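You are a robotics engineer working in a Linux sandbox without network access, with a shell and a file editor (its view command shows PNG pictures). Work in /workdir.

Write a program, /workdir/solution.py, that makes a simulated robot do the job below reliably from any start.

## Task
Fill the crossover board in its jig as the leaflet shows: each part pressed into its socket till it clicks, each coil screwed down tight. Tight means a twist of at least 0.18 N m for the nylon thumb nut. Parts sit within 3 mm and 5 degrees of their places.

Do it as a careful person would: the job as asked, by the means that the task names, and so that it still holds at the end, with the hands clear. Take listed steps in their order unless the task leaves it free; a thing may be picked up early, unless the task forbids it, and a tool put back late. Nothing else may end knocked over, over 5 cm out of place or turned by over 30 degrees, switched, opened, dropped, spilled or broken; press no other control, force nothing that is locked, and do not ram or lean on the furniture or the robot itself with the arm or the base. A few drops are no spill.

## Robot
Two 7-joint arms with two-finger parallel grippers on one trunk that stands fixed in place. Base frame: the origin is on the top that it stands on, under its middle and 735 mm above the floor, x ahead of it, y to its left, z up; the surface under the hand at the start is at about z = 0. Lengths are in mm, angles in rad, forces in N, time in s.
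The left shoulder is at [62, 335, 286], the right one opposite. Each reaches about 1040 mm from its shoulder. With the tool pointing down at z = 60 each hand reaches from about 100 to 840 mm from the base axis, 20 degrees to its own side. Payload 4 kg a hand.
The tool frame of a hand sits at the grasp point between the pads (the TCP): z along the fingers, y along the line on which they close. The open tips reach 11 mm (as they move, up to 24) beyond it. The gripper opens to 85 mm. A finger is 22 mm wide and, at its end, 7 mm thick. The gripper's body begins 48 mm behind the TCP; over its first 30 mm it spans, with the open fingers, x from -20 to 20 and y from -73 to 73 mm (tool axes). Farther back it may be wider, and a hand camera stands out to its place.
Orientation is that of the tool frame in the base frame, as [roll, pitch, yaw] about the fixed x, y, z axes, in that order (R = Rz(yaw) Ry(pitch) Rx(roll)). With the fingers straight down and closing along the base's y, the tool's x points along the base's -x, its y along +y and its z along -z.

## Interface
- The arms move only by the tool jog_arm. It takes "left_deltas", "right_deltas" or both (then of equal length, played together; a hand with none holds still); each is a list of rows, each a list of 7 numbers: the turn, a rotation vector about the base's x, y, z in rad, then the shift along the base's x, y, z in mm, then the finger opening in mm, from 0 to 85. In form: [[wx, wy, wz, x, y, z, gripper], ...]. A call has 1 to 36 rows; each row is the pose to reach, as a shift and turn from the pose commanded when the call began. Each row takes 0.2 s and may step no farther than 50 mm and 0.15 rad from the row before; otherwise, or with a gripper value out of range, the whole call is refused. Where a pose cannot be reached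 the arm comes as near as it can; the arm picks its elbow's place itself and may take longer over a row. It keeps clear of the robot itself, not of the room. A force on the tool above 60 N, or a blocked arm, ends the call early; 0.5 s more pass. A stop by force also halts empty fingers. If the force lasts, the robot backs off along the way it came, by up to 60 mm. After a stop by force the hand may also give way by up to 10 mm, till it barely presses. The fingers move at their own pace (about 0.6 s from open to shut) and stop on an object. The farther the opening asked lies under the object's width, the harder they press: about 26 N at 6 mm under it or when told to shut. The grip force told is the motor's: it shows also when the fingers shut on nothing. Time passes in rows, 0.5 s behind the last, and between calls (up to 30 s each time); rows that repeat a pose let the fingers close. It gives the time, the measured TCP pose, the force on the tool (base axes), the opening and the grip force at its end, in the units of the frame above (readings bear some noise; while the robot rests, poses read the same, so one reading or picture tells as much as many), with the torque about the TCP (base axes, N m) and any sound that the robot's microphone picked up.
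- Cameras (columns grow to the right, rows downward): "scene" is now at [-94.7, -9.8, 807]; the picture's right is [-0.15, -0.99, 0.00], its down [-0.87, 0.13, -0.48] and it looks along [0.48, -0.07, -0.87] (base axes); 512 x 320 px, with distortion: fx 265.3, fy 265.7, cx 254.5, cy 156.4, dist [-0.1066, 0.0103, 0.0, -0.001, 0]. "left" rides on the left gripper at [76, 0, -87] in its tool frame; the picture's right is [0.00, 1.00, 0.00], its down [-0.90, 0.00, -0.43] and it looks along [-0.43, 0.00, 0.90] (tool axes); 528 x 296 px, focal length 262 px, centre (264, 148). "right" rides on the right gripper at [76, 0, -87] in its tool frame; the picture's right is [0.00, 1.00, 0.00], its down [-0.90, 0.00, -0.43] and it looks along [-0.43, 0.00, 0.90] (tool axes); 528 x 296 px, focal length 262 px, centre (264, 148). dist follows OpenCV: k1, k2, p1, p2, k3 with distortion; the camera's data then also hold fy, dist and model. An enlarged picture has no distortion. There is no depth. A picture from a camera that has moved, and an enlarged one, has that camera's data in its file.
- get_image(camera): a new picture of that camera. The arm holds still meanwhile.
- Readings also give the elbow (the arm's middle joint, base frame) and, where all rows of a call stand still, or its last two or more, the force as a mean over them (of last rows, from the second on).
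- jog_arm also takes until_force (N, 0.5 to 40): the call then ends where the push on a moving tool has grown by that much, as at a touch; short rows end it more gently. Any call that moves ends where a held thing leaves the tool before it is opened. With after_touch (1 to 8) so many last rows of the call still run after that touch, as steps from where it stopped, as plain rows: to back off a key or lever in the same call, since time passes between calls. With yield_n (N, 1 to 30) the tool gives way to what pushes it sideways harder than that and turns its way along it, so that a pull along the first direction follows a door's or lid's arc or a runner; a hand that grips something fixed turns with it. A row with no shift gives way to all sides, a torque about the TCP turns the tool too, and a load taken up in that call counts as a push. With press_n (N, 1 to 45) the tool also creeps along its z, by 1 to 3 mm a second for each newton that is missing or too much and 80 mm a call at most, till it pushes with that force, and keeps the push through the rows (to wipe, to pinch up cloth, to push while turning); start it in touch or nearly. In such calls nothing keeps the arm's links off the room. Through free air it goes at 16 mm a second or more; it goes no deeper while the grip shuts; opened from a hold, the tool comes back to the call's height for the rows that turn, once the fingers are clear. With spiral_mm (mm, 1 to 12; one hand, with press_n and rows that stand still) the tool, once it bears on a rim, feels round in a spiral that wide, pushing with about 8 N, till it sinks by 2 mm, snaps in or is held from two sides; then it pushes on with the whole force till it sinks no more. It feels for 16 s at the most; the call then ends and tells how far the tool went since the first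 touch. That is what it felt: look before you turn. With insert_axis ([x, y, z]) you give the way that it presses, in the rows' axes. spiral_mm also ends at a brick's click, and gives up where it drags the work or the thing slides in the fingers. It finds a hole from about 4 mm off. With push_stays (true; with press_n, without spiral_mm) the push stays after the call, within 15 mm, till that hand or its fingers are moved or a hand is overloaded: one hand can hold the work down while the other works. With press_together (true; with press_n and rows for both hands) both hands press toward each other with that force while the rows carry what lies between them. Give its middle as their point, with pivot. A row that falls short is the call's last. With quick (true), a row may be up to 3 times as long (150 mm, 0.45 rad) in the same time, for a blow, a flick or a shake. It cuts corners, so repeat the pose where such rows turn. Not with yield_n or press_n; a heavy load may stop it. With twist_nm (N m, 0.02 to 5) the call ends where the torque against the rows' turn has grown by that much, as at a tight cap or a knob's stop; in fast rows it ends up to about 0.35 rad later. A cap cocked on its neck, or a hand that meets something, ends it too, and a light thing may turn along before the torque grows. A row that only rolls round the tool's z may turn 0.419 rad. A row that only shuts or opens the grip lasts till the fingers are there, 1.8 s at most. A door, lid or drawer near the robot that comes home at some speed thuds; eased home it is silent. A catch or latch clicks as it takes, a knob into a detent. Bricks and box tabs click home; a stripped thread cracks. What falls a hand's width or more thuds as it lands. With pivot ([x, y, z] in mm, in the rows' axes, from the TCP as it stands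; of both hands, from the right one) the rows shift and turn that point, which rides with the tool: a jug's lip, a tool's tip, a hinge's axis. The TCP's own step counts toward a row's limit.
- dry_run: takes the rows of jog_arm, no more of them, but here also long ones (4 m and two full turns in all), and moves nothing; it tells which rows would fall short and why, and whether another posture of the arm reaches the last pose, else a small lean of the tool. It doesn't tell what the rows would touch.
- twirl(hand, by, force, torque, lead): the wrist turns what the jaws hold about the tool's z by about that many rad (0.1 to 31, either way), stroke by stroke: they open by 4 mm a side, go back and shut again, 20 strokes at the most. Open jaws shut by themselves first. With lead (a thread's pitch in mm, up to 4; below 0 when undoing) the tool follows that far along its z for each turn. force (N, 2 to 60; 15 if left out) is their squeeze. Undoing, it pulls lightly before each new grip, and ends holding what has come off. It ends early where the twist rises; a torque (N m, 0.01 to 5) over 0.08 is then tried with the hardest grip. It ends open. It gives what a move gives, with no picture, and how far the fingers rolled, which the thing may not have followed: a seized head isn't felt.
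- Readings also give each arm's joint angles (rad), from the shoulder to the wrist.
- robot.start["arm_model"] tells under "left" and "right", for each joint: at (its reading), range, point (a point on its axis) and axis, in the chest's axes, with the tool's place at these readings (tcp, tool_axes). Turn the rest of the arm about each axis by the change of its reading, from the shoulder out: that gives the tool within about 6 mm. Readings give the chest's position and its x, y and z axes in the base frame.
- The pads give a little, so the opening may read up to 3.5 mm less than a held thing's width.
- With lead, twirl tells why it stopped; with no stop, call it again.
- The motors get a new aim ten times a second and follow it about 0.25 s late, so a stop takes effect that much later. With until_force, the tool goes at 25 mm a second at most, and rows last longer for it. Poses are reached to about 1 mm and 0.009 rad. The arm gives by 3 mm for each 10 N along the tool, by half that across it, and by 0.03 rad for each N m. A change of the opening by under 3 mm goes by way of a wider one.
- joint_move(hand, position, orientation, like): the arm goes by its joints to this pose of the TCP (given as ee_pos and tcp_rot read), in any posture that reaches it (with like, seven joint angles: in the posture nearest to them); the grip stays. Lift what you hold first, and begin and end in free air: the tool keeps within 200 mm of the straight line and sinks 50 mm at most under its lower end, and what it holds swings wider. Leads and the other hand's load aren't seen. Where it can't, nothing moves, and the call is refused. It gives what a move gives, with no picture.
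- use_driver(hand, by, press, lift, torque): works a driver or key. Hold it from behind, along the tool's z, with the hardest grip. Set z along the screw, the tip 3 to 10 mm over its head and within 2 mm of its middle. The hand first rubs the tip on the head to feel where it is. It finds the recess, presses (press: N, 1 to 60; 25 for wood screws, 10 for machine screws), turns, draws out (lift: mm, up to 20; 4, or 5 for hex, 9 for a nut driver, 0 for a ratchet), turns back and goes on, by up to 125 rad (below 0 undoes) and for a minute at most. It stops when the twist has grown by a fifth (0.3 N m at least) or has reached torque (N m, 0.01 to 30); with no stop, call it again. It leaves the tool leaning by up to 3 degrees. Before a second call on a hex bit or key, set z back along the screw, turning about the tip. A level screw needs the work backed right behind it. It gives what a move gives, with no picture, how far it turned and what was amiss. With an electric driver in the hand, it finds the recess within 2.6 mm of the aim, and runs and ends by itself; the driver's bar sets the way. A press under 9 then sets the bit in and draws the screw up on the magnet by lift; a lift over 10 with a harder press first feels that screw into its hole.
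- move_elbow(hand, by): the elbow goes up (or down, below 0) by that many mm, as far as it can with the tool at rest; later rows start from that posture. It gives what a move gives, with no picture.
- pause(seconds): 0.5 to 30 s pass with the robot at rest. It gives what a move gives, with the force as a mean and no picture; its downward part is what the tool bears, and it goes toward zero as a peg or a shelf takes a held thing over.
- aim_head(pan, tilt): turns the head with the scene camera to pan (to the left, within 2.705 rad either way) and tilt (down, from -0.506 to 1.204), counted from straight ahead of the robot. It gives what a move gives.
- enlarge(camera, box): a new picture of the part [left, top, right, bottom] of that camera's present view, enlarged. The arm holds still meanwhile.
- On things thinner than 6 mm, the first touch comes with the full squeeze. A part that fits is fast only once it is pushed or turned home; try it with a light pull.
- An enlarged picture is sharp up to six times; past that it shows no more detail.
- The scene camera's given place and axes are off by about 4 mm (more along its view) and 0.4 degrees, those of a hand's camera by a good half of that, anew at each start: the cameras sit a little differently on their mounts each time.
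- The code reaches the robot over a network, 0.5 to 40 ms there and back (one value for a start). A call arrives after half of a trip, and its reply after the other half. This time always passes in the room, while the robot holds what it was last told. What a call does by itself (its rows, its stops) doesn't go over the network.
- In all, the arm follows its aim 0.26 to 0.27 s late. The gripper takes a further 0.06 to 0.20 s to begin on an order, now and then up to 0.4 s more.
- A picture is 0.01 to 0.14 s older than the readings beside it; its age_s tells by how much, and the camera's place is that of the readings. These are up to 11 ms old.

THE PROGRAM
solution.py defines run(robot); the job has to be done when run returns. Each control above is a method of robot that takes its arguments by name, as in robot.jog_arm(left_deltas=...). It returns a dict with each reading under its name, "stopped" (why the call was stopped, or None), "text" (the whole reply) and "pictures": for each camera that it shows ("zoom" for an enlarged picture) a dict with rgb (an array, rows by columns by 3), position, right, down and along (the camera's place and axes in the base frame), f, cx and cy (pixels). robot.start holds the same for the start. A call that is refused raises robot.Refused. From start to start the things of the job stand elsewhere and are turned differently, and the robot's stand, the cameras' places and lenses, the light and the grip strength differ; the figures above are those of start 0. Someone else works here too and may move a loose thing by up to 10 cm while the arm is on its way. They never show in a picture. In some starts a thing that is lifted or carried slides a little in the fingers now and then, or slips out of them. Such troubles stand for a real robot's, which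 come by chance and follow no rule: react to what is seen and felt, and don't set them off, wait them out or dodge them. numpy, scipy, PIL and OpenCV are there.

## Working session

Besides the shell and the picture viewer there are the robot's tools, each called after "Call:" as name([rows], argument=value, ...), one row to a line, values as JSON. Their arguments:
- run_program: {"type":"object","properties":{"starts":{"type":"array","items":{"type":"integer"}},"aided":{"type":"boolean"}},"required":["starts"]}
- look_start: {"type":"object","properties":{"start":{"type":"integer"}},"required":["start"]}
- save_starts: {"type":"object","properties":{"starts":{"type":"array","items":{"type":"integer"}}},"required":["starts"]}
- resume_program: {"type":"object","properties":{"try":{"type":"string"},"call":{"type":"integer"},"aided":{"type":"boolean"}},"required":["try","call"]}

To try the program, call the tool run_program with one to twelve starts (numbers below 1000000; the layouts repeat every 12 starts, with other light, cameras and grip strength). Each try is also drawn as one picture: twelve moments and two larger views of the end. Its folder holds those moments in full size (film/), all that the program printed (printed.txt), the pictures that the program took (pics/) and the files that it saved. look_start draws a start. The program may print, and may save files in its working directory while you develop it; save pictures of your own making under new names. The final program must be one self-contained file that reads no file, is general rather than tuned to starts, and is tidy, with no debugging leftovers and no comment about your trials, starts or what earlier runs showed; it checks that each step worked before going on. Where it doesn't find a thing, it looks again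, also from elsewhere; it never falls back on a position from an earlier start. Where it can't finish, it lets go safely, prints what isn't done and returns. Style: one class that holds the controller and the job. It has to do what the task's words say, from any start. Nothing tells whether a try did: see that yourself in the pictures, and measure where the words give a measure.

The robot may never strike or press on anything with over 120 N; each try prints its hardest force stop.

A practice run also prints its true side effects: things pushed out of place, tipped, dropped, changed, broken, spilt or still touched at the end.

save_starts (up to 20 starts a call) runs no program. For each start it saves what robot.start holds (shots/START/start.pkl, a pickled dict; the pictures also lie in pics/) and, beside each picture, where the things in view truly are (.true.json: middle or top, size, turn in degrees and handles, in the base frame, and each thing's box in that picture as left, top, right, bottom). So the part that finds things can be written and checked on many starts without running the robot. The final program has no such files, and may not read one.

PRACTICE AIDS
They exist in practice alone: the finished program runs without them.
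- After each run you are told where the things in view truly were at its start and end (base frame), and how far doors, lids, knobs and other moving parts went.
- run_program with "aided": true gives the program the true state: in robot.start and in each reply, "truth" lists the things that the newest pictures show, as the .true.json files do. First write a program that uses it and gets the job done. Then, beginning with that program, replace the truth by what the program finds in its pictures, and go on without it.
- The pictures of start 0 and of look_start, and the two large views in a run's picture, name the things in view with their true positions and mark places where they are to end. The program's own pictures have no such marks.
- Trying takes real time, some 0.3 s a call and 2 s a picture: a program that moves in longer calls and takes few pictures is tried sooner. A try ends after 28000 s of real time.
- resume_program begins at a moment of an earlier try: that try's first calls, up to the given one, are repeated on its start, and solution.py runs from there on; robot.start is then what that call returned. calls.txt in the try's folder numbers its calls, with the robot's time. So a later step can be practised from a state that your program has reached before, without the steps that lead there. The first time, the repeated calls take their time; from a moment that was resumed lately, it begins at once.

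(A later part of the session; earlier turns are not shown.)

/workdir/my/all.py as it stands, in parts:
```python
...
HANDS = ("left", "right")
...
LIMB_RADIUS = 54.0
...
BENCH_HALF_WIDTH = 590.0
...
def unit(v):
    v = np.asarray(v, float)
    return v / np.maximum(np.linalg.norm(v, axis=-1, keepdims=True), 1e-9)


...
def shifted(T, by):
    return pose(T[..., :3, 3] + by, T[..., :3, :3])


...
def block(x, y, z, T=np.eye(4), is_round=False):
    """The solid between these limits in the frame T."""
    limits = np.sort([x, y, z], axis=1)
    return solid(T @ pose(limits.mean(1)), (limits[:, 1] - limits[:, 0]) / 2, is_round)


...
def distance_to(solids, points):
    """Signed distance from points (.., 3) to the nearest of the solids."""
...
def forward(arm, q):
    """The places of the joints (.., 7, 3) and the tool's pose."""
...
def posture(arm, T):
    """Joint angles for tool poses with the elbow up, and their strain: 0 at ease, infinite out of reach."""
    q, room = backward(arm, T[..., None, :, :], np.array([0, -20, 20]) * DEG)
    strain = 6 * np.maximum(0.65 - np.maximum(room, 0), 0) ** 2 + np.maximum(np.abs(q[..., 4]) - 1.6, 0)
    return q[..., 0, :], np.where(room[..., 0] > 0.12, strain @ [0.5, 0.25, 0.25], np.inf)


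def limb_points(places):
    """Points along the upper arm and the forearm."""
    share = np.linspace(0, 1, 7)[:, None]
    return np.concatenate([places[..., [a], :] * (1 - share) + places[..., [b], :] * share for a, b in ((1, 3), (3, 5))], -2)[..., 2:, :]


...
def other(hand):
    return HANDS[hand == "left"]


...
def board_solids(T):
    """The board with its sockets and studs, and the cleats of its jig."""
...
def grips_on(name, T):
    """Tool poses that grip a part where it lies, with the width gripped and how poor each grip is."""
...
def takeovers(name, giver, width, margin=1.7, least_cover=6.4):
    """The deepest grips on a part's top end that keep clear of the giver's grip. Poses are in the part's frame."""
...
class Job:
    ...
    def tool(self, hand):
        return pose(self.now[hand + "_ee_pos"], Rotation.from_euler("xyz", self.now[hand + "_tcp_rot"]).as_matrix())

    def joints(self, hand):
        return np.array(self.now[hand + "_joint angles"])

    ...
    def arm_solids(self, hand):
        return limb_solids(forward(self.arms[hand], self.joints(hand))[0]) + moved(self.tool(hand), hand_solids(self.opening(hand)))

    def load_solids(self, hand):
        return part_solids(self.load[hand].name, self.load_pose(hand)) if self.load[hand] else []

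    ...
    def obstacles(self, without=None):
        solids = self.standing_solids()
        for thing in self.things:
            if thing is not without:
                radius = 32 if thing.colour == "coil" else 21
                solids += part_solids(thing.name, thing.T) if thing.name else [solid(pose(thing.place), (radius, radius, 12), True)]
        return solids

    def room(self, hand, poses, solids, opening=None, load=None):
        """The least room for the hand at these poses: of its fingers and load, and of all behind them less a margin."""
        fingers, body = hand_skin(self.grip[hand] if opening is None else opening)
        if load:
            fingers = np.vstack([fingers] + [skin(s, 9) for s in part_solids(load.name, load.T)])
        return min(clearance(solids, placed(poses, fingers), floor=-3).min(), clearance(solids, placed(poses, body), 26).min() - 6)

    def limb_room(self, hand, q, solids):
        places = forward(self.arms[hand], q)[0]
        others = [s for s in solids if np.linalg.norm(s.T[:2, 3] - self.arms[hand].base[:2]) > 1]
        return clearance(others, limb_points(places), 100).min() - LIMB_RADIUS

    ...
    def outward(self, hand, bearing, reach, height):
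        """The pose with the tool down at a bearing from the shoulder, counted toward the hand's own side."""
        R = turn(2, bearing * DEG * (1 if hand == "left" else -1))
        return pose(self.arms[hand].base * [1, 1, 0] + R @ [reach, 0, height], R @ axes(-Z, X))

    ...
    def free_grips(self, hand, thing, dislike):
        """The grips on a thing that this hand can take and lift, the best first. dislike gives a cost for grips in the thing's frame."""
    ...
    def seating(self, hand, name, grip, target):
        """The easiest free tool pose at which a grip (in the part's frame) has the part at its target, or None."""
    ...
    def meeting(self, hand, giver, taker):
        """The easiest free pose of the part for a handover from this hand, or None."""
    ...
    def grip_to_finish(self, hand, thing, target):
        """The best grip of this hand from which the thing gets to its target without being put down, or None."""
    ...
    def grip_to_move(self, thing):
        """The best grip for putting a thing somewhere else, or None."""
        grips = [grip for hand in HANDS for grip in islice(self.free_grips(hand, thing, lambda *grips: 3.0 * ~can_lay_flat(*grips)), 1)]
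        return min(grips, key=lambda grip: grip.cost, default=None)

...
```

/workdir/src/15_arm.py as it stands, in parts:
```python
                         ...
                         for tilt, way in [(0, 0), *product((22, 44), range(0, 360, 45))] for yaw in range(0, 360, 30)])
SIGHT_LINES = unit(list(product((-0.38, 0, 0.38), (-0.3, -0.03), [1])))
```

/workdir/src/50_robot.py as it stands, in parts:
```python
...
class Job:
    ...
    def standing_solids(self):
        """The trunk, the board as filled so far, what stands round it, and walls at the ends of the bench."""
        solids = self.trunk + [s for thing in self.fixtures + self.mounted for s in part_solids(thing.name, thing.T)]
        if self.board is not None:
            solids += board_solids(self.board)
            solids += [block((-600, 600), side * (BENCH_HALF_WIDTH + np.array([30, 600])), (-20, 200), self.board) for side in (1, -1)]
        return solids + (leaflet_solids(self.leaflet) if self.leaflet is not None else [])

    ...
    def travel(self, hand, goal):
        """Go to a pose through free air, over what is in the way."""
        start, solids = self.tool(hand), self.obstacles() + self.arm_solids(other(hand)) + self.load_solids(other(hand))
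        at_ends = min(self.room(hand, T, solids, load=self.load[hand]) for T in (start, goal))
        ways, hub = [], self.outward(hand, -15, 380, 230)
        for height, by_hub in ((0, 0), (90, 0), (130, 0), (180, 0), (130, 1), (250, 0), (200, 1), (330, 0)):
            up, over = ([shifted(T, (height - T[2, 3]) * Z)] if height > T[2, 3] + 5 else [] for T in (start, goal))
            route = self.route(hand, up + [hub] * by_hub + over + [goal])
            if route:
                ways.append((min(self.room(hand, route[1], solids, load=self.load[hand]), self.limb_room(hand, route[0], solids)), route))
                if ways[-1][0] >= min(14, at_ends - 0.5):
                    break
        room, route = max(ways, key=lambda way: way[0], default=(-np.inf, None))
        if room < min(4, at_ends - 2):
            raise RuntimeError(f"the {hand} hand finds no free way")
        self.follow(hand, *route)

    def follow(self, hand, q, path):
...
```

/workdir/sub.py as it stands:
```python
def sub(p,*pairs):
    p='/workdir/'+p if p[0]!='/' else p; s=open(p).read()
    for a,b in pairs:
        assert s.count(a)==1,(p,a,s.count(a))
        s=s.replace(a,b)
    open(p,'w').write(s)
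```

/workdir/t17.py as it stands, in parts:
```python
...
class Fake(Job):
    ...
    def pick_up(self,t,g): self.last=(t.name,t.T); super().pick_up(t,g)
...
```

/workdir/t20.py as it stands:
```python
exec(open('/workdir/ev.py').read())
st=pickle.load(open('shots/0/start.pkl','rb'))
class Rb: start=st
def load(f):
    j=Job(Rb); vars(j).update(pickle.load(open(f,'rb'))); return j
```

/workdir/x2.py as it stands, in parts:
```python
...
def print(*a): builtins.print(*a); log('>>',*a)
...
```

```bash
cd /workdir && ls my/way_* my/fail_* ; cat t17.py; head -5 ev.py; cat > t23.py <<'E'
import glob,sys
exec(open('t20.py').read())
np.set_printoptions(precision=2,suppress=True,linewidth=200)
for f in sorted(glob.glob('my/way_*.pkl')):
    j=load(f); hand,goal=j.args; start=j.tool(hand)
    solids=j.obstacles()+j.arm_solids(other(hand))+j.load_solids(other(hand))
    print(f,hand,'load',j.load[hand] and j.load[hand].name,'start',start[:3,3].round(),start[:3,2],'goal',goal[:3,3].round(),goal[:3,2],'other',j.tool(other(hand))[:3,3].round())
    print('   q0',j.joints(hand),posture(j.arms[hand],start)[1],'q1',*posture(j.arms[hand],goal))
    print('   ends',[round(j.room(hand,T,solids,load=j.load[hand]),1) for T in (start,goal)],[round(j.limb_room(hand,q,solids),1) for q in (j.joints(hand),posture(j.arms[hand],goal)[0])])
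    hub=j.outward(hand,-15,380,230)
    for height, by_hub in ((0, 0), (90, 0), (130, 0), (180, 0), (130, 1), (250, 0), (200, 1), (330, 0)):
        up, over = ([shifted(T, (height - T[2, 3]) * Z)] if height > T[2, 3] + 5 else [] for T in (start, goal))
        route = j.route(hand, up + [hub] * by_hub + over + [goal])
        print('     ',height,by_hub,route and (round(j.room(hand, route[1], solids, load=j.load[hand]),1), round(j.limb_room(hand, route[0], solids),1),len(route[0])),end='')
    print()
E
OMP_NUM_THREADS=1 python3 t23.py
```

```text
my/fail_13_gre-110.pkl
my/fail_13_gre-22.pkl
my/fail_19_gre-110.pkl
my/fail_20_res0.pkl
my/fail_21_thu0.pkl
my/fail_21_yel-76.pkl
my/fail_22_res0.pkl
my/way_-120_275.pkl
my/way_-170_386.pkl
my/way_-170_977.pkl
my/way_-220_629.pkl
# kinematic mock: runs the whole job offline on the measured layouts
exec(open('/workdir/t15.py').read().split("def one")[0])
import traceback
def judge(name,views,T): return Record(name=name,T=T,quality=1,score=99,seen=50)
def lying_fit(name,views,T,r=None): return T
class Fake(Job):
    def call(self,control,**a):
        now=dict(self.now); now['stopped']=None; now['text']='snap rose to the torque'
        if control=='dry_run': return {}
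        if control=='jog_arm':
            for h in HANDS:
                if h+'_deltas' in a:
                    rows=np.array(a[h+'_deltas']); assert 0<len(rows)<=36,len(rows)
                    R=np.vstack([np.eye(3)[None],spin(rows[:,:3])]); P=np.vstack([[0,0,0],rows[:,3:6]])
                    d=np.linalg.norm(np.diff(P,axis=0),axis=1).max(); w=np.linalg.norm(spin_of(R[1:]@np.swapaxes(R[:-1],1,2)),axis=1).max()
                    if d>50 or w>(.419 if 'twist_nm' in a else .15): self.out.append(f'  STEP {d:.0f} {w:.2f} {[f.name for f in traceback.extract_stack()[-6:-1]]}')
                    T=self.tool(h); path=pose(T[:3,3]+P,R@T[:3,:3]); T=path[-1]
                    if 'twist_nm' in a:
                        r=self.room(h,path,self.obstacles()[:-1] if 0 else [s for s in self.obstacles() if distance_to([s],T[:3,3])>40],32); q,s=posture(self.arms[h],path)
                        self.sweep=min(getattr(self,'sweep',99),r); self.sw2=max(getattr(self,'sw2',0),s.max())
                    if 'until_force' in a and self.load[h] and self.load[h].name=='thumb nut' and rows[-1,5]<-14 and len(rows)<16: T=shifted(T,8.5*Z)
                    now[h+'_ee_pos']=T[:3,3]; now[h+'_tcp_rot']=Rotation.from_matrix(T[:3,:3]).as_euler('xyz'); now[h+'_joint angles']=posture(self.arms[h],T)[0]
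                    now[h+'_opening']=self.load[h].width if self.load[h] else rows[-1,6]; now['time']+=.5+.2*len(rows)
        self.now=now; return now
    def travel(self,hand,goal):
        try: return super().travel(hand,goal)
        except RuntimeError:
            pickle.dump(dict({k:v for k,v in vars(self).items() if k!='robot'},args=(hand,goal)),open(f'my/way_{self.board[1,3]:.0f}_{self.now["time"]:.0f}.pkl','wb')); raise
    def close_on(self,h,w): self.grip[h]=round(w-9); self.now[h+'_opening']=w
    def picture(self,c,box): self.pics+=1; return Record(blinds=[],T=self.tool(c)@self.mounts[c])
    def measure_load(self,h,v): pass
    def load_in_own_view(self,h,v): return None
    def has_slid(self,h): return False
    def stands_out(self,*a): return 0
    def survey(self,everywhere=False): pass
    def scan(self,p): pass
    def pick_up(self,t,g): self.last=(t.name,t.T); super().pick_up(t,g)
    def parking_place(self,h):
        T,P=super().parking_place(h); self.last=(self.load[h].name,P); self.out.append(f'  aside {h} {self.last[0]} from {self.load_pose(h)[:2,3].round()} {P[:3,3].round()} up {P[2,:3].round(1)}'); return T,P
    def drag(self,t,p): self.out.append(f'  drag {t.name} {t.place.round()} {p.by} room {p.room:.0f}'); self.last=(t.name,shifted(t.T,p.by)); super().drag(t,p)
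    def examine(self,s):
        h=self.looking_hand(s.place,200,22,s); self.park(other(h)); v=[]
        for _ in range(2): v.append(self.look(h,s.place,200,22,135,v,s))
        s.name,s.T=self.last
def one(a):
    out,tr=a
    if not out: return ''
    w=world(out); j=Fake(Rb); j.board,j.leaflet,j.fixtures,j.things=w.board,w.leaflet,w.fixtures,w.things; j.out=[]; j.pics=0; t0=time.process_time()
    for t in j.things: t.failures=0; t.strength=1; t.colour=KINDS[t.name].colour
    for n,T in j.steps():
        try: j.install(n,j.board@T)
        except LookupError: j.mounted.append(Record(name=n,T=j.board@T))
        except RuntimeError as e:
            pickle.dump(dict({k:v for k,v in vars(j).items() if k!='robot'},args=(n,j.board@T)),open(f'my/fail_{out[0][0][-2:]}_{n[:3]}{T[1,3]:.0f}.pkl','wb')); j.things=[t for t in j.things if t.name]
            j.out.append(f'  {n} {T[:2,3]}: {e} {[f.name for f in traceback.extract_tb(e.__traceback__)[1:]]}'); j.load=dict.fromkeys(HANDS); j.mounted.append(Record(name=n,T=j.board@T))
            for h in HANDS:
                Tt=j.rest_pose(h); j.now[h+'_ee_pos']=Tt[:3,3]; j.now[h+'_tcp_rot']=Rotation.from_matrix(Tt[:3,:3]).as_euler('xyz'); j.now[h+'_joint angles']=posture(j.arms[h],Tt)[0]
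    return f"{out[0][0]} sim {j.now['time']:.0f} pics {j.pics} cpu {time.process_time()-t0:.0f} sweep {getattr(j,'sweep',0):.0f} {getattr(j,'sw2',0):.1f}\n"+'\n'.join(j.out)
if __name__=='__main__':
    for s in Pool(2).imap(one,[R[int(a)] for a in sys.argv[1:]] or R): print(s,flush=True)
exec(open('/workdir/off.py').read())
import sys
def unpack(d): return new_view(cv2.imdecode(d['png'],1),d['f'],d['centre'],d['T'],[solid(*b) for b in d['blinds']])
TN={'large copper coil':'large coil','medium copper coil':'medium coil','small copper coil':'small coil','ceramic resistor':'resistor','plug-in fuse':'fuse'}
def tname(n): return 'thumb nut' if 'nut' in n else TN.get(n,n)
my/way_-120_275.pkl left load None start [223. 695. 300.] [ 0. -0. -1.] goal [407. 145. 129.] [-0.09 -0.99 -0.05] other [402.  51. 126.]
   q0 [-1.15  0.23  0.    1.61  0.    1.29  0.  ] 0.0 q1 [-0.32  1.15  0.    1.96 -1.16  1.53  0.49] 0.3574682022475526
   ends [np.float64(20.0), np.float64(12.5)] [np.float64(46.0), np.float64(-7.2)]
      0 0 (np.float64(-50.1), np.float64(-60.8), 16)      90 0 (np.float64(-50.1), np.float64(-60.8), 16)      130 0 (np.float64(-50.1), np.float64(-60.8), 16)      180 0 (np.float64(-35.2), np.float64(-32.6), 17)      130 1 (np.float64(12.5), np.float64(-7.2), 31)      250 0 (np.float64(-17.9), np.float64(-8.1), 19)      200 1 (np.float64(12.5), np.float64(-7.3), 32)      330 0 (np.float64(12.5), np.float64(-10.5), 22)
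my/way_-170_386.pkl left load None start [223. 695. 300.] [ 0. -0. -1.] goal [342. 137. 122.] [-0.16 -0.89 -0.43] other [335.  53. 104.]
   q0 [-1.15  0.23  0.    1.61 -0.    1.29  0.  ] 0.0 q1 [-0.25  0.84  0.    2.22 -1.11  1.17  1.1 ] 0.012519596306029081
   ends [np.float64(20.0), np.float64(20.0)] [np.float64(46.0), np.float64(-4.1)]
      0 0 (np.float64(-56.4), np.float64(-4.1), 17)      90 0 (np.float64(-56.4), np.float64(-4.1), 17)      130 0 (np.float64(-54.2), np.float64(-4.1), 17)      180 0 (np.float64(-42.3), np.float64(-4.1), 18)      130 1 (np.float64(10.7), np.float64(-4.1), 26)      250 0 (np.float64(-15.0), np.float64(-4.1), 19)      200 1 (np.float64(10.5), np.float64(-4.1), 27)      330 0 (np.float64(20.0), np.float64(-4.1), 22)
my/way_-170_977.pkl left load None start [104.  55. 106.] [ 0. -0. -1.] goal [140. -65.  72.] [ 0.    0.59 -0.81] other [ 223. -696.  300.]
   q0 [ 1.41  0.3   0.    2.33 -0.    0.52  0.69] 0.07129731523597437 q1 [1.43 0.96 0.   1.32 0.08 1.48 0.11] 0.07116904377574787
   ends [np.float64(20.0), np.float64(20.0)] [np.float64(46.0), np.float64(3.1)]
      0 0 (np.float64(9.3), np.float64(3.1), 7)      90 0 (np.float64(14.7), np.float64(3.1), 8)      130 0 (np.float64(20.0), np.float64(3.1), 9)      180 0 (np.float64(20.0), np.float64(3.1), 12)      130 1 (np.float64(20.0), np.float64(3.1), 30)      250 0 (np.float64(20.0), np.float64(3.1), 15)      200 1 (np.float64(20.0), np.float64(3.1), 33)      330 0 None
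my/way_-220_629.pkl left load None start [223. 695. 300.] [-0.  0. -1.] goal [339.  69. 150.] [-0.12 -0.93 -0.34] other [334. -27. 136.]
   q0 [-1.15  0.23  0.    1.61  0.    1.29  0.  ] 0.0 q1 [-0.09  0.83  0.    2.29 -1.34  1.23  1.18] 0.048675293259047486
   ends [np.float64(20.0), np.float64(20.0)] [np.float64(46.0), np.float64(-0.5)]
      0 0 (np.float64(-53.4), np.float64(-1.9), 18)      90 0 (np.float64(-53.4), np.float64(-1.9), 18)      130 0 (np.float64(-53.4), np.float64(-1.9), 18)      180 0 (np.float64(-48.3), np.float64(-0.5), 19)      130 1 (np.float64(6.2), np.float64(-0.5), 27)      250 0 (np.float64(-20.1), np.float64(-0.5), 20)      200 1 (np.float64(6.3), np.float64(-0.5), 28)      330 0 (np.float64(20.0), np.float64(-0.5), 23)
```

```bash
cd /workdir && cat > t24.py <<'E'
import glob,sys
exec(open('t20.py').read())
np.set_printoptions(precision=2,suppress=True,linewidth=200)
for f in sorted(glob.glob('my/way_*.pkl')):
    j=load(f); hand,goal=j.args
    solids=j.obstacles()+j.arm_solids(other(hand))+j.load_solids(other(hand))
    q=posture(j.arms[hand],goal)[0]; P=limb_points(forward(j.arms[hand],q)[0])
    d=sorted((distance_to([s],P).min()-LIMB_RADIUS,i) for i,s in enumerate(solids))[:4]
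    print(f,[(round(a),i,solids[i].T[:3,3].round(),solids[i].half.round(), P[distance_to([solids[i]],P).argmin()].round()) for a,i in d])
E
OMP_NUM_THREADS=1 python3 t24.py; grep -n "def leaflet_solids" -A12 src/*.py; grep -n "def board_solids" -A14 src/*.py; grep -h "free way" -B6 runs/014_start*/log.txt | cut -c1-250 | head -80
```

```text
my/way_-120_275.pkl [(-7, 44, array([315., 785., 111.]), array([600., 285., 110.]), array([433., 453., 197.])), (22, 4, array([ 60., 330., 222.]), array([57., 57., 94.]), array([180., 375., 344.])), (70, 8, array([594., 268.,  40.]), array([ 79., 120.,  40.]), array([435., 453., 145.])), (148, 3, array([ 60., 330.,  79.]), array([49., 49., 79.]), array([180., 375., 344.]))]
my/way_-170_386.pkl [(-4, 44, array([315., 735., 111.]), array([600., 285., 110.]), array([390., 413., 254.])), (26, 4, array([ 60., 330., 222.]), array([57., 57., 94.]), array([160., 361., 380.])), (175, 8, array([595., 219.,  40.]), array([ 79., 120.,  40.]), array([390., 413., 254.])), (175, 3, array([ 60., 330.,  79.]), array([49., 49., 79.]), array([160., 361., 380.]))]
my/way_-170_977.pkl [(3, 72, array([  75., -377.,  491.]), array([ 66.,  66., 255.]), array([ 140., -247.,  322.])), (5, 6, array([  60., -330.,  222.]), array([57., 57., 94.]), array([ 140., -247.,  322.])), (23, 4, array([ 60., 330., 222.]), array([57., 57., 94.]), array([ 81., 217., 366.])), (124, 5, array([  60., -330.,   79.]), array([49., 49., 79.]), array([ 140., -247.,  322.]))]
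my/way_-220_629.pkl [(-1, 54, array([265., 685., 111.]), array([600., 285., 110.]), array([377., 358., 254.])), (26, 4, array([ 60., 330., 222.]), array([57., 57., 94.]), array([163., 345., 380.])), (155, 8, array([545., 169.,  40.]), array([ 79., 120.,  40.]), array([377., 358., 254.])), (175, 3, array([ 60., 330.,  79.]), array([49., 49., 79.]), array([163., 345., 380.]))]
src/27_scene.py:20:def leaflet_solids(T):
src/27_scene.py-21-    """The two leaves of the tent that the leaflet forms."""
src/27_scene.py-22-    front, back, ridge = LEAFLET[::2]
src/27_scene.py-23-    return [solid(T @ pose((foot + ridge) * [0.5, 0, 0.5], axes(ridge - foot, X)), (3, -foot[1], np.linalg.norm(ridge - foot) / 2))
src/27_scene.py-24-            for foot in (front, back)]
src/27_scene.py-25-
src/27_scene.py-26-
src/27_scene.py-27-def find_board(plan):
src/27_scene.py-28-    """The board's rough pose, or None."""
src/27_scene.py-29-    teal = colour_map(plan, "teal")
src/27_scene.py-30-    for patch in patches_of(plan, teal > 0.5, 25000):
src/27_scene.py-31-        middle, angle = patch_place(plan, patch, SOCKET_LEVEL - SOCKET_HEIGHT)
src/27_scene.py-32-        corners = np.array(list(product((-70, 90), (-135, 135), [-SOCKET_HEIGHT])), float)
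src/27_scene.py:5:def board_solids(T):
src/27_scene.py-6-    """The board with its sockets and studs, and the cleats of its jig."""
src/27_scene.py-7-    floor, face = -SOCKET_LEVEL, -SOCKET_HEIGHT
src/27_scene.py-8-    solids = [block((-74, 94), (-139, 139), (floor, face), T)]
src/27_scene.py-9-    for (outer, inward), side in product(((-87, 1), (107, -1)), (1, -1)):
src/27_scene.py-10-        solids += [block((outer, outer + 40 * inward), (139 * side, 152 * side), (floor, floor + 9), T),
src/27_scene.py-11-                   block((outer, outer + 13 * inward), (112 * side, 152 * side), (floor, floor + 9), T)]
src/27_scene.py-12-    for name, x, y, angle in SOCKETS:
src/27_scene.py-13-        length, width = KINDS[name].pitch / 2 + 4.5, KINDS[name].half[1].clip(4, 6)
src/27_scene.py-14-        solids.append(block((-length, length), (-width, width), (face, 0), T @ pose((x, y, 0), turn(2, angle * DEG))))
src/27_scene.py-15-    for name, x, y in STUDS:
src/27_scene.py-16-        solids.append(block((x - 3, x + 3), (y - 3, y + 3), (face, face + 2 * KINDS[name].half[2] + STUD_EXCESS), T, True))
src/27_scene.py-17-    return solids
src/27_scene.py-18-
src/27_scene.py-19-
  398 examine grey [ 194. -412.   10.] [0] []
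  398 #209 pick thumb nut left [ 146. -374.    7.] c1.0 tilt24 play5 Y grip[ 0.99  0.   20.67] z[-0.41  0.   -0.91]
    in left d[0.98 0.07 0.62] r[-0.01  0.16 -0.07]
    closed left 23.6 23.4 25.2 [0.1, -0.2, 0.3]
  431 set_aside left thumb nut
    ['install', 'fetch', 'make_room', 'set_aside', 'set_aside', 'travel']
>> Trouble at 431 s: the left hand finds no free way.
431 #221 real529 INSTALL small coil [ 372. -255.   22.]
    ['install', 'fetch', 'find', 'examine', 'park', 'travel']
>> Trouble at 431 s: the left hand finds no free way.
--
  880 examine white [ 171. -558.   10.] [0, np.float64(11.9635632375431)] []
  888 examine white [ 258. -534.   10.] [np.float64(11.9635632375431)] []
  898 examine grey [ 101. -190.   10.] [0] ['grey terminal block q0.55 s64 c0.83 w117 [ 101.3 -192.4    7. ] up[ 0.  1. -0.]']
  921 examine grey [407. 153.  10.] [0] []
  935 examine grey [  16. -358.   10.] [0] []
    ['install', 'fetch', 'find', 'examine', 'look', 'travel']
>> Trouble at 942 s: the right hand finds no free way.
942 #360 real1019 INSTALL thumb nut [ 322. -255.   38.]
    ['install', 'fetch', 'find', 'examine', 'look', 'travel']
>> Trouble at 943 s: the right hand finds no free way.
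--
237 #167 real322 INSTALL yellow capacitor [ 315. -132.   35.]
  243 examine yellow [150. 240.  10.] [0] ['yellow capacitor q0.71 s107 c0.96 w150 [148.7 238.5   9. ] up[ 0.  1. -0.]']
  243 #173 pick yellow capacitor right [149. 238.   9.] c0.3 tilt12 play5 X grip[-0.   17.41 -3.7 ] z[ 0.   -0.98  0.21]
    in right d[-0.26 -0.83  0.08] r[ 0.07 -0.08  0.1 ]
    closed right 32.0 32.7 21.0 [-0.2, -0.4, 0.4]
    ['install', 'plug_in', 'hand_over', 'travel']
>> Trouble at 276 s: the right hand finds no free way.
```

View /workdir/start0/pics/000_scene.png

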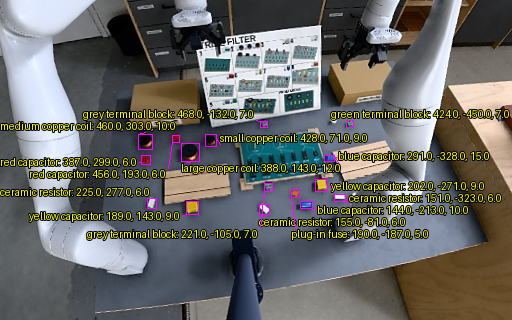

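```bash
cd /workdir && ls runs/014_start0 runs/014_start0/film | head -80; python3 - <<'E'
import cv2,numpy as np,glob
ims=[cv2.imread(glob.glob(f'shots/{i}/pics/*scene.png')[0]) for i in range(12)]
cv2.imwrite('my/a.png',np.vstack([np.hstack(ims[i:i+3]) for i in range(0,12,3)]))
E
```

```text
runs/014_start0:
calls.txt
d0108.7_held.pkl
d0123.7_seat.pkl
d0204.6_held.pkl
d0304.4_held.pkl
d0397.9_exam.pkl
d0469.9_held.pkl
d0490.6_exam.pkl
d0508.3_held.pkl
d0520.7_seat.pkl
d0527.6_exam.pkl
d0570.9_held.pkl
d0709.9_seat.pkl
film
film.png
log.txt
pics
plan0061.jpg
plan0066.jpg
plan0069.jpg
printed.txt
solution.py
state0062.pkl
state0096.pkl
state0149.pkl
state0184.pkl
state0221.pkl
state0227.pkl
state0256.pkl
state0283.pkl

runs/014_start0/film:
00_0s.png
01_34s.png
02_65s.png
03_90s.png
04_118s.png
05_160s.png
06_198s.png
07_276s.png
08_354s.png
09_457s.png
10_569s.png
11_713s.png
```

View /workdir/my/a.png

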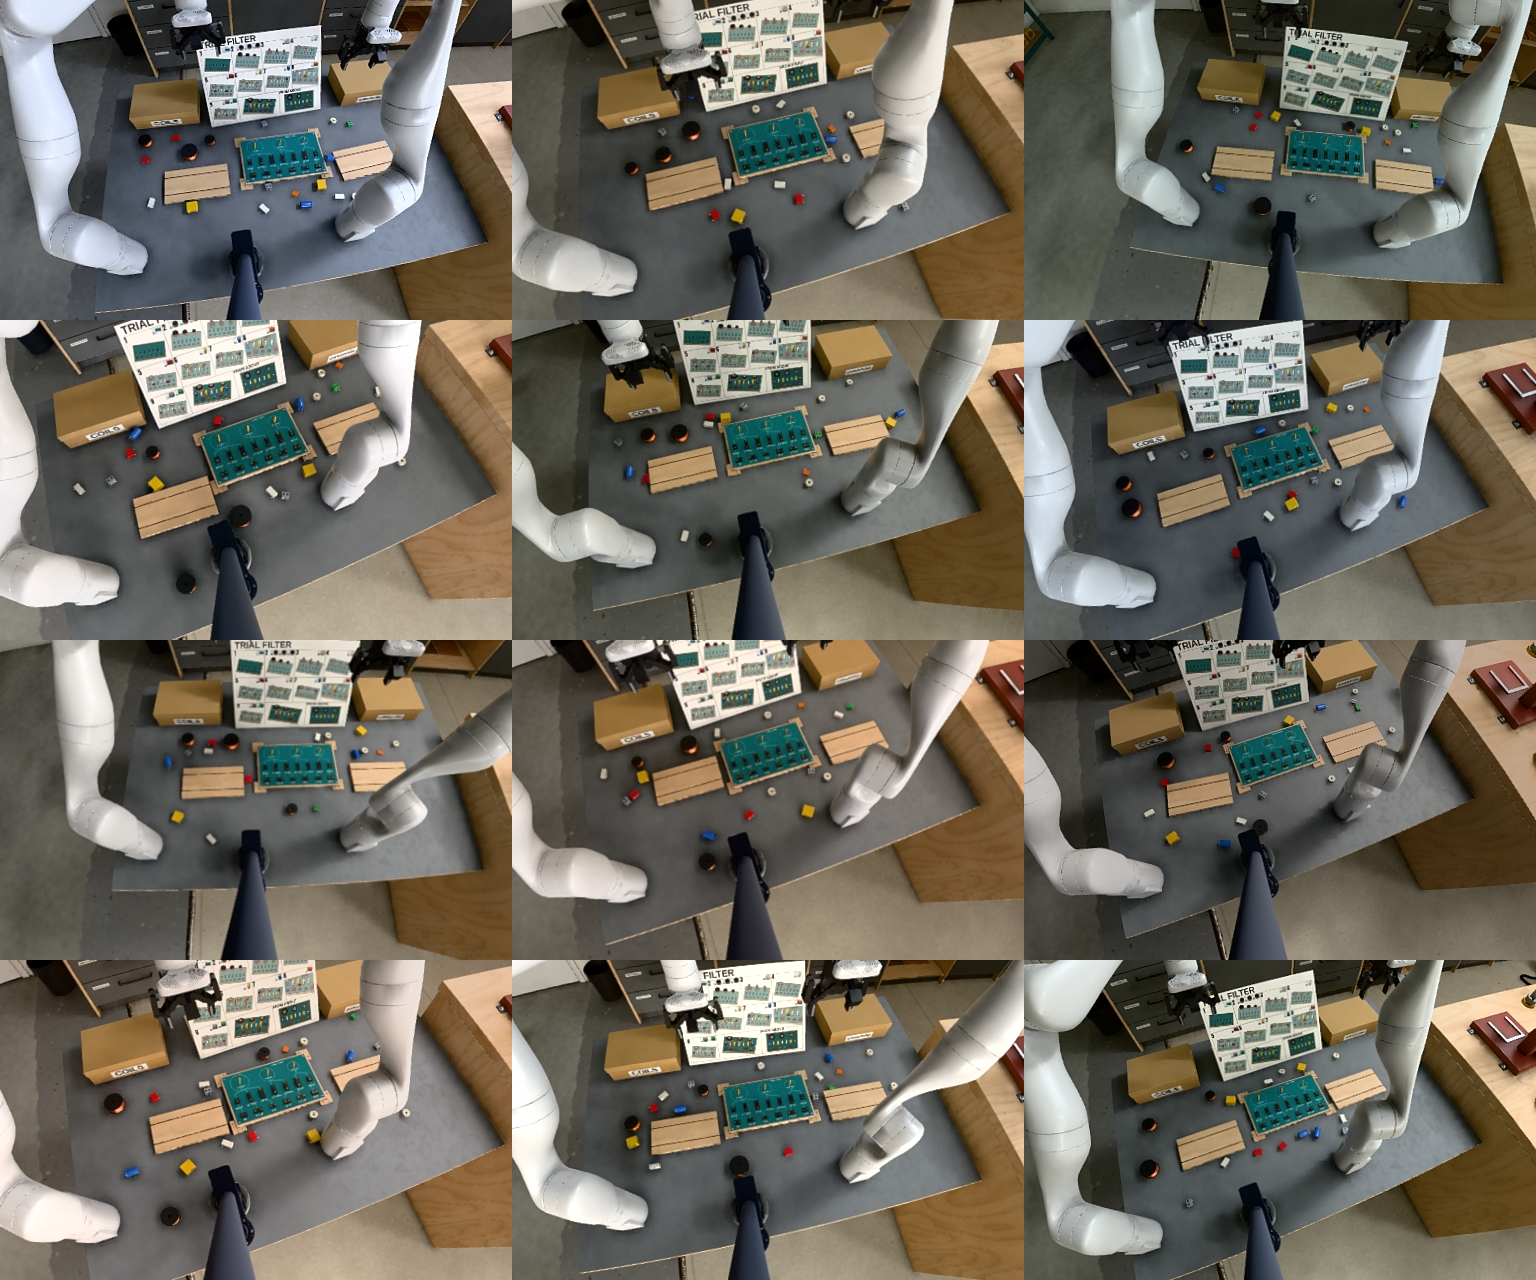

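```bash
cd /workdir && cat sub.py && python3 - <<'E'
from sub import sub
sub('src/50_robot.py',
('''"""The trunk, the board as filled so far, what stands round it, and walls at the ends of the bench."""''','''"""The trunk, the board as filled so far, what stands round it, and the desk to the right of the bench."""'''),
('''            solids += board_solids(self.board)
            solids += [block((-600, 600), side * (BENCH_HALF_WIDTH + np.array([30, 600])), (-20, 200), self.board) for side in (1, -1)]
''','''            solids += board_solids(self.board) + [block((-600, 600), (-BENCH_HALF_WIDTH - 30, -1200), (-20, 200), self.board)]
'''),
('''        at_ends = min(self.room(hand, T, solids, load=self.load[hand]) for T in (start, goal))
        ways, hub = [], self.outward(hand, -15, 380, 230)
        for height, by_hub in ((0, 0), (90, 0), (130, 0), (180, 0), (130, 1), (250, 0), (200, 1), (330, 0)):
            up, over = ([shifted(T, (height - T[2, 3]) * Z)] if height > T[2, 3] + 5 else [] for T in (start, goal))
            route = self.route(hand, up + [hub] * by_hub + over + [goal])
            if route:
                ways.append((min(self.room(hand, route[1], solids, load=self.load[hand]), self.limb_room(hand, route[0], solids)), route))
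                if ways[-1][0] >= min(14, at_ends - 0.5):
                    break
        room, route = max(ways, key=lambda way: way[0], default=(-np.inf, None))
        if room < min(4, at_ends - 2):
            raise RuntimeError(f"the {hand} hand finds no free way")
        self.follow(hand, *route)
''','''        ends = np.array([start, goal])

        def leeway(q, poses):
            return min(self.room(hand, poses, solids, load=self.load[hand]), self.limb_room(hand, q, solids) + 8)

        at_ends, ways = leeway(posture(self.arms[hand], ends)[0], ends), []
        for height, hub in DETOURS:
            up, over = ([shifted(T, (height - T[2, 3]) * Z)] if height > T[2, 3] + 5 else [] for T in ends)
            if route := self.route(hand, up + ([self.outward(hand, *hub)] if hub else []) + over + [goal]):
                ways.append((leeway(*route), route))
                if ways[-1][0] >= min(14, at_ends - 0.5) or len(ways) > 7 and ways[-1][0] >= min(6, at_ends - 0.5):
                    break
        room, route = max(ways, key=lambda way: way[0], default=(-np.inf, None))
        if room < min(3, at_ends - 3):
            raise RuntimeError(f"the {hand} hand finds no free way")
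        self.follow(hand, *route)
'''))
sub('src/15_arm.py',
('''SIGHT_LINES = unit(list(product((-0.38, 0, 0.38), (-0.3, -0.03), [1])))
''','''SIGHT_LINES = unit(list(product((-0.38, 0, 0.38), (-0.3, -0.03), [1])))

# The ways tried between two poses: the height to rise to at both ends, and a station between (bearing, reach, height).
DETOURS = [(0, None), (90, None), (130, None), (180, None), (130, (-15, 380, 230)), (250, None), (200, (-15, 380, 230)), (330, None),
           *product((0, 140, 220), product((-20, -45, 15), (450, 320, 560), (180, 320)))]
'''))
E
grep -n "DETOURS\|SIGHT_LINES" src/*.py | head; head -3 off.py
cat > t24.py <<'E'
import glob,sys
exec(open('t20.py').read())
np.set_printoptions(precision=2,suppress=True,linewidth=200)
for f in ['my/fail_13_gre-22.pkl','my/fail_13_gre-110.pkl','my/fail_21_thu0.pkl']:
    j=load(f); print(f,j.args[0],j.board[:3,3],[(t.name,t.place.round()) for t in j.things],[(t.name,t.T[:3,3].round()) for t in j.fixtures])
E
python3 t24.py; grep -A14 "start13\|start21" my/t17.txt | cut -c1-200
```

```text
def sub(p,*pairs):
    p='/workdir/'+p if p[0]!='/' else p; s=open(p).read()
    for a,b in pairs:
        assert s.count(a)==1,(p,a,s.count(a))
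        s=s.replace(a,b)
    open(p,'w').write(s)
src/15_arm.py:92:SIGHT_LINES = unit(list(product((-0.38, 0, 0.38), (-0.3, -0.03), [1])))
src/15_arm.py:95:DETOURS = [(0, None), (90, None), (130, None), (180, None), (130, (-15, 380, 230)), (250, None), (200, (-15, 380, 230)), (330, None),
src/50_robot.py:158:        for height, hub in DETOURS:
src/50_robot.py:224:        R = np.repeat(LOOKING_DOWN, len(SIGHT_LINES), axis=0)
src/50_robot.py:225:        sight = (R @ mount[:3, :3] @ np.tile(SIGHT_LINES, (len(LOOKING_DOWN), 1))[..., None])[..., 0]
import pickle,glob,time,json
open('/workdir/my/all.py','w').write(''.join(open(f).read() for f in sorted(glob.glob('/workdir/src/*.py')))); exec(compile(open('/workdir/my/all.py').read(),'/workdir/my/all.py','exec'))
np.set_printoptions(precision=2,suppress=True,linewidth=200)
my/fail_13_gre-22.pkl grey terminal block [ 315.08 -169.95   20.79] [('grey terminal block', array([410., 175.,   7.])), (None, array([140., -20.,   7.]))] [('carton', array([ 594., -555.,   40.])), ('carton', array([595., 219.,  40.])), ('rack', array([270., 125.,   6.])), ('rack', array([ 264., -512.,    6.]))]
my/fail_13_gre-110.pkl grey terminal block [ 315.08 -169.95   20.79] [(None, array([140., -20.,   7.]))] [('carton', array([ 594., -555.,   40.])), ('carton', array([595., 219.,  40.])), ('rack', array([270., 125.,   6.])), ('rack', array([ 264., -512.,    6.]))]
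my/fail_21_thu0.pkl thumb nut [ 265.03 -220.05   20.78] [('blue capacitor', array([163., 227.,  10.])), ('blue capacitor', array([ 301., -494.,   10.])), ('yellow capacitor', array([127.,  79.,   9.])), ('yellow capacitor', array([  97., -273.,    9.])), ('red capacitor', array([364., 121.,   5.])), ('green terminal block', array([ 445., -585.,    7.])), ('red capacitor', array([ 152., -113.,    5.])), ('resistor', array([155., -40.,   6.])), ('fuse', array([ 393., -309.,    4.])), ('resistor', array([355., -31.,   5.])), ('resistor', array([ 117., -403.,    6.])), ('grey terminal block', array([330., -35.,   7.])), ('grey terminal block', array([ 309., -601.,    7.])), ('thumb nut', array([360., 200.,   7.])), (None, array([405.,  35.,   7.]))] [('carton', array([ 544., -604.,   40.])), ('carton', array([545., 169.,  40.])), ('rack', array([243.,  46.,   6.])), ('rack', array([ 218., -516.,    6.]))]
runs/013_start13 sim 785 pics 81 cpu 76 sweep 20 0.2
  aside left grey terminal block from [461. 168.] [410. 175.   7.] up [0. 1. 0.]
  aside right grey terminal block from [  33. -457.] [140. -20.   7.] up [0. 1. 0.]
  grey terminal block [-48. -22.]: there is no room to grip the grey terminal block ['install', 'fetch', 'make_room']
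  aside right grey terminal block from [140. -20.] [140. -20.   7.] up [0. 1. 0.]
  aside right grey terminal block from [140. -20.] [140. -20.   7.] up [0. 1. 0.]
  aside right grey terminal block from [140. -20.] [140. -20.   7.] up [0. 1. 0.]
  aside right grey terminal block from [140. -20.] [140. -20.   7.] up [0. 1. 0.]
  aside right grey terminal block from [140. -20.] [140. -20.   7.] up [0. 1. 0.]
  grey terminal block [ -48. -110.]: there is no grip on the grey terminal block ['install', 'fetch']
runs/013_start14 sim 1036 pics 98 cpu 108 sweep 20 0.5
  aside right thumb nut from [ 121. -506.] [140.  15.   7.] up [0. 0. 1.]
  drag yellow capacitor [ 434. -271.    9.] [ 15. -45.   0.] room 10
  aside right grey terminal block from [482. 237.] [410. 180.   7.] up [0. 1. 0.]

--
runs/013_start21 sim 969 pics 93 cpu 105 sweep 20 0.5
  aside left thumb nut from [ 163. -297.] [360. 200.   7.] up [0. 0. 1.]
  aside right thumb nut from [  67. -565.] [405.  35.   7.] up [0. 0. 1.]
  thumb nut [57.  0.]: there is no room to grip the thumb nut ['install', 'fetch', 'make_room']
  aside right resistor from [ 117. -403.] [390.  35.   6.] up [0. 1. 0.]
  yellow capacitor [  0. -76.]: the left hand finds no free way ['install', 'plug_in', 'hand_over', 'travel', 'travel']
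  aside right green terminal block from [ 445. -585.] [375.  50.   7.] up [0. 1. 0.]
runs/013_start22 sim 827 pics 83 cpu 90 sweep 20 0.3
  resistor [0. 0.]: the left hand finds no free way ['install', 'plug_in', 'hand_over', 'travel', 'travel']
runs/013_start23 sim 944 pics 93 cpu 71 sweep 20 0.7
  aside right grey terminal block from [ 149. -365.] [410.  20.   7.] up [0. 1. 0.]
```

```bash
cd /workdir && cat > t24.py <<'E'
import glob,sys
exec(open('t20.py').read())
np.set_printoptions(precision=2,suppress=True,linewidth=200)
for f,k in [('my/fail_13_gre-22.pkl',0),('my/fail_21_thu0.pkl',13)]:
    j=load(f); t=j.things[k]; print(t.name,t.T, j.load,j.last)
    for h in HANDS:
        G=list(islice(j.free_grips(h,t,hopeless),50)); print(h,len(G), G and G[0].cost, j.grip_to_finish(h,t,j.args[1]))
        poses=grips_on(t.name,t.T)[0]; print(len(poses), np.isfinite(posture(j.arms[h],poses)[1]).sum())
    print(j.grip_to_move(t))
E
OMP_NUM_THREADS=1 python3 t24.py
```

```text
grey terminal block [[ -0.94   0.     0.34 140.15]
 [  0.34   0.     0.94 -19.87]
 [  0.     1.     0.     7.  ]
 [  0.     0.     0.     1.  ]] {'left': None, 'right': None} ('grey terminal block', array([[ -0.94,   0.  ,   0.34, 140.15],
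       [  0.34,   0.  ,   0.94, -19.87],
       [  0.  ,   1.  ,   0.  ,   7.  ],
       [  0.  ,   0.  ,   0.  ,   1.  ]]))
left 0 [] None
1298 1052
right 0 [] None
1298 613
None
thumb nut [[ -0.09  -1.     0.   405.09]
 [  1.    -0.09   0.    34.91]
 [  0.     0.     1.     7.  ]
 [  0.     0.     0.     1.  ]] {'left': None, 'right': None} ('thumb nut', array([[ -0.09,  -1.  ,   0.  , 405.09],
       [  1.  ,  -0.09,   0.  ,  34.91],
       [  0.  ,   0.  ,   1.  ,   7.  ],
       [  0.  ,   0.  ,   0.  ,   1.  ]]))
left 0 [] None
3384 2919
right 0 [] None
3384 2926
None
```

```bash
cd /workdir && python3 - <<'E'
from sub import sub
sub('t17.py',("def pick_up(self,t,g): self.last=(t.name,t.T); super().pick_up(t,g)","def pick_up(self,t,g): super().pick_up(t,g)"),
("self.last=(self.load[h].name,P); self.out","self.last=(self.load[h].name,P); self.lasts.append(self.last); self.out"),
("self.last=(t.name,shifted(t.T,p.by));","self.lasts.append((t.name,shifted(t.T,p.by)));"),
("s.name,s.T=self.last","s.name,s.T=min(self.lasts[::-1],key=lambda l:np.linalg.norm(l[1][:3,3]-s.place))"),
("j.out=[];","j.out=[]; j.lasts=[];"))
E
nproc; free -g | head -2; rm my/way_* my/fail_*; OMP_NUM_THREADS=1 timeout 570 python3 t17.py 1 7 8 9 10 2>&1 | cut -c1-200
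```

```text
2
               total        used        free      shared  buff/cache   available
Mem:               3           0           3           0           0           3
runs/013_start13 sim 836 pics 89 cpu 77 sweep 20 0.2
  aside left grey terminal block from [461. 168.] [410. 175.   7.] up [0. 1. 0.]
  aside right grey terminal block from [  33. -457.] [140. -20.   7.] up [0. 1. 0.]
  aside right grey terminal block from [140. -20.] [140. -20.   7.] up [0. 1. 0.]
  aside right grey terminal block from [140. -20.] [140. -20.   7.] up [0. 1. 0.]
  aside right grey terminal block from [140. -20.] [140. -20.   7.] up [0. 1. 0.]
  aside right grey terminal block from [140. -20.] [140. -20.   7.] up [0. 1. 0.]
  aside right grey terminal block from [140. -20.] [140. -20.   7.] up [0. 1. 0.]
  grey terminal block [ -48. -110.]: there is no grip on the grey terminal block ['install', 'fetch']
runs/013_start19 sim 1010 pics 106 cpu 94 sweep 20 0.0
  aside left thumb nut from [ 181. -324.] [440. 100.   7.] up [0. 0. 1.]
  aside right red capacitor from [326. 272.] [440.  85.   6.] up [0. 1. 0.]
  aside left yellow capacitor from [  80. -211.] [140. -20.   9.] up [0. 1. 0.]
  aside left grey terminal block from [ 215. -282.] [140. -20.   7.] up [0. 1. 0.]
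  aside left grey terminal block from [140. -20.] [140. -20.   7.] up [0. 1. 0.]
  aside left grey terminal block from [140. -20.] [140. -20.   7.] up [0. 1. 0.]
  aside left grey terminal block from [140. -20.] [140. -20.   7.] up [0. 1. 0.]
  aside left grey terminal block from [140. -20.] [140. -20.   7.] up [0. 1. 0.]
  grey terminal block [ -48. -110.]: there is no grip on the grey terminal block ['install', 'fetch']
runs/013_start20 sim 1002 pics 96 cpu 81 sweep 20 0.4
  aside left thumb nut from [ 166. -320.] [425. 145.   7.] up [0. 0. 1.]
  aside right fuse from [ 117. -578.] [410.  70.   4.] up [0. 1. 0.]
runs/013_start21 sim 1065 pics 102 cpu 90 sweep 20 0.9
  aside left thumb nut from [ 163. -297.] [360. 200.   7.] up [0. 0. 1.]
  aside right thumb nut from [  67. -565.] [405.  35.   7.] up [0. 0. 1.]
  aside right resistor from [ 117. -403.] [390.  35.   6.] up [0. 1. 0.]
  aside right green terminal block from [ 445. -585.] [375.  50.   7.] up [0. 1. 0.]
runs/013_start22 sim 842 pics 88 cpu 92 sweep 20 0.3
```

```bash
cd /workdir && cat > t24.py <<'E'
import glob,sys
exec(open('t20.py').read())
np.set_printoptions(precision=2,suppress=True,linewidth=200)
for f in sorted(glob.glob('my/fail_*')):
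    j=load(f); t=j.things[-1]; t.name,t.T=j.lasts[-1]; print(t.name,t.T[:3]); tg=j.args[1]; print('target',tg[:3])
    for h in HANDS:
        G=list(islice(j.free_grips(h,t,hopeless),600)); print(h,len(G), G and G[0].cost, j.grip_to_finish(h,t,tg))
        seen=set()
        for g in G:
            key=np.round(g.T[:3,:3],2).tobytes()
            if key in seen: continue
            seen.add(key); tk=takeovers(t.name,g.T,g.width)
            if tk: print('   ',g.T[:3,3],g.T[:3,2],g.T[:3,0],round(g.cost,1),[(k.T[:3,0].round(),round(25/k.cost),bool(j.seating(other(h),t.name,k,tg)),bool(j.meeting(h,g,k))) for k in tk])
            if len(seen)>30: break
E
OMP_NUM_THREADS=1 python3 t24.py
```

```text
grey terminal block [[ -0.94   0.     0.34 140.15]
 [  0.34   0.     0.94 -19.87]
 [  0.     1.     0.     7.  ]]
target [[   0.     -1.      0.    267.03]
 [   1.      0.      0.   -279.92]
 [  -0.      0.      1.     29.34]]
left 83 1.7000826841556027 None
right 240 0.20220428071294616 None
grey terminal block [[  0.94   0.     0.34 140.1 ]
 [  0.34   0.    -0.94 -19.91]
 [  0.     1.     0.     7.  ]]
target [[   0.     -1.      0.    266.87]
 [   1.      0.      0.   -280.04]
 [  -0.      0.      1.     29.39]]
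left 257 0.20380169854904603 None
right 34 2.24561993433961 None
```

```bash
cd /workdir && cat > t24.py <<'E'
import glob,sys
exec(open('t20.py').read())
np.set_printoptions(precision=2,suppress=True,linewidth=200)
for f in sorted(glob.glob('my/fail_*')):
    j=load(f); t=j.things[-1]; t.name,t.T=j.lasts[-1]; tg=j.args[1]
    for h in HANDS:
        G=list(islice(j.free_grips(h,t,hopeless),600)); print(h,len(G))
        seen={}
        for g in G:
            key=np.round(g.T[:3,:3],2).tobytes()
            if seen.get(key): continue
            tk=takeovers(t.name,g.T,g.width); seen[key]=bool(tk)
            if tk: print('   ',g.T[:3,3],g.T[:3,2],g.T[:3,0],round(g.cost,1),[(k.T[:3,0].round(),round(25/k.cost),bool(j.seating(other(h),t.name,k,tg)),bool(j.meeting(h,g,k))) for k in tk])
        print(len(seen),'orientations', [np.frombuffer(k).reshape(3,3)[2,[0,2]] for k in seen])
E
OMP_NUM_THREADS=1 python3 t24.py
```

```text
left 83
3 orientations [array([-0.98, -0.21]), array([ 0.98, -0.21]), array([ 0.91, -0.41])]
right 240
3 orientations [array([ 0.98, -0.21]), array([ 0.91, -0.41]), array([ 0.81, -0.59])]
left 257
4 orientations [array([ 0.98, -0.21]), array([ 0.91, -0.41]), array([1., 0.]), array([ 0.81, -0.59])]
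right 34
2 orientations [array([ 0.98, -0.21]), array([-0.98, -0.21])]
```

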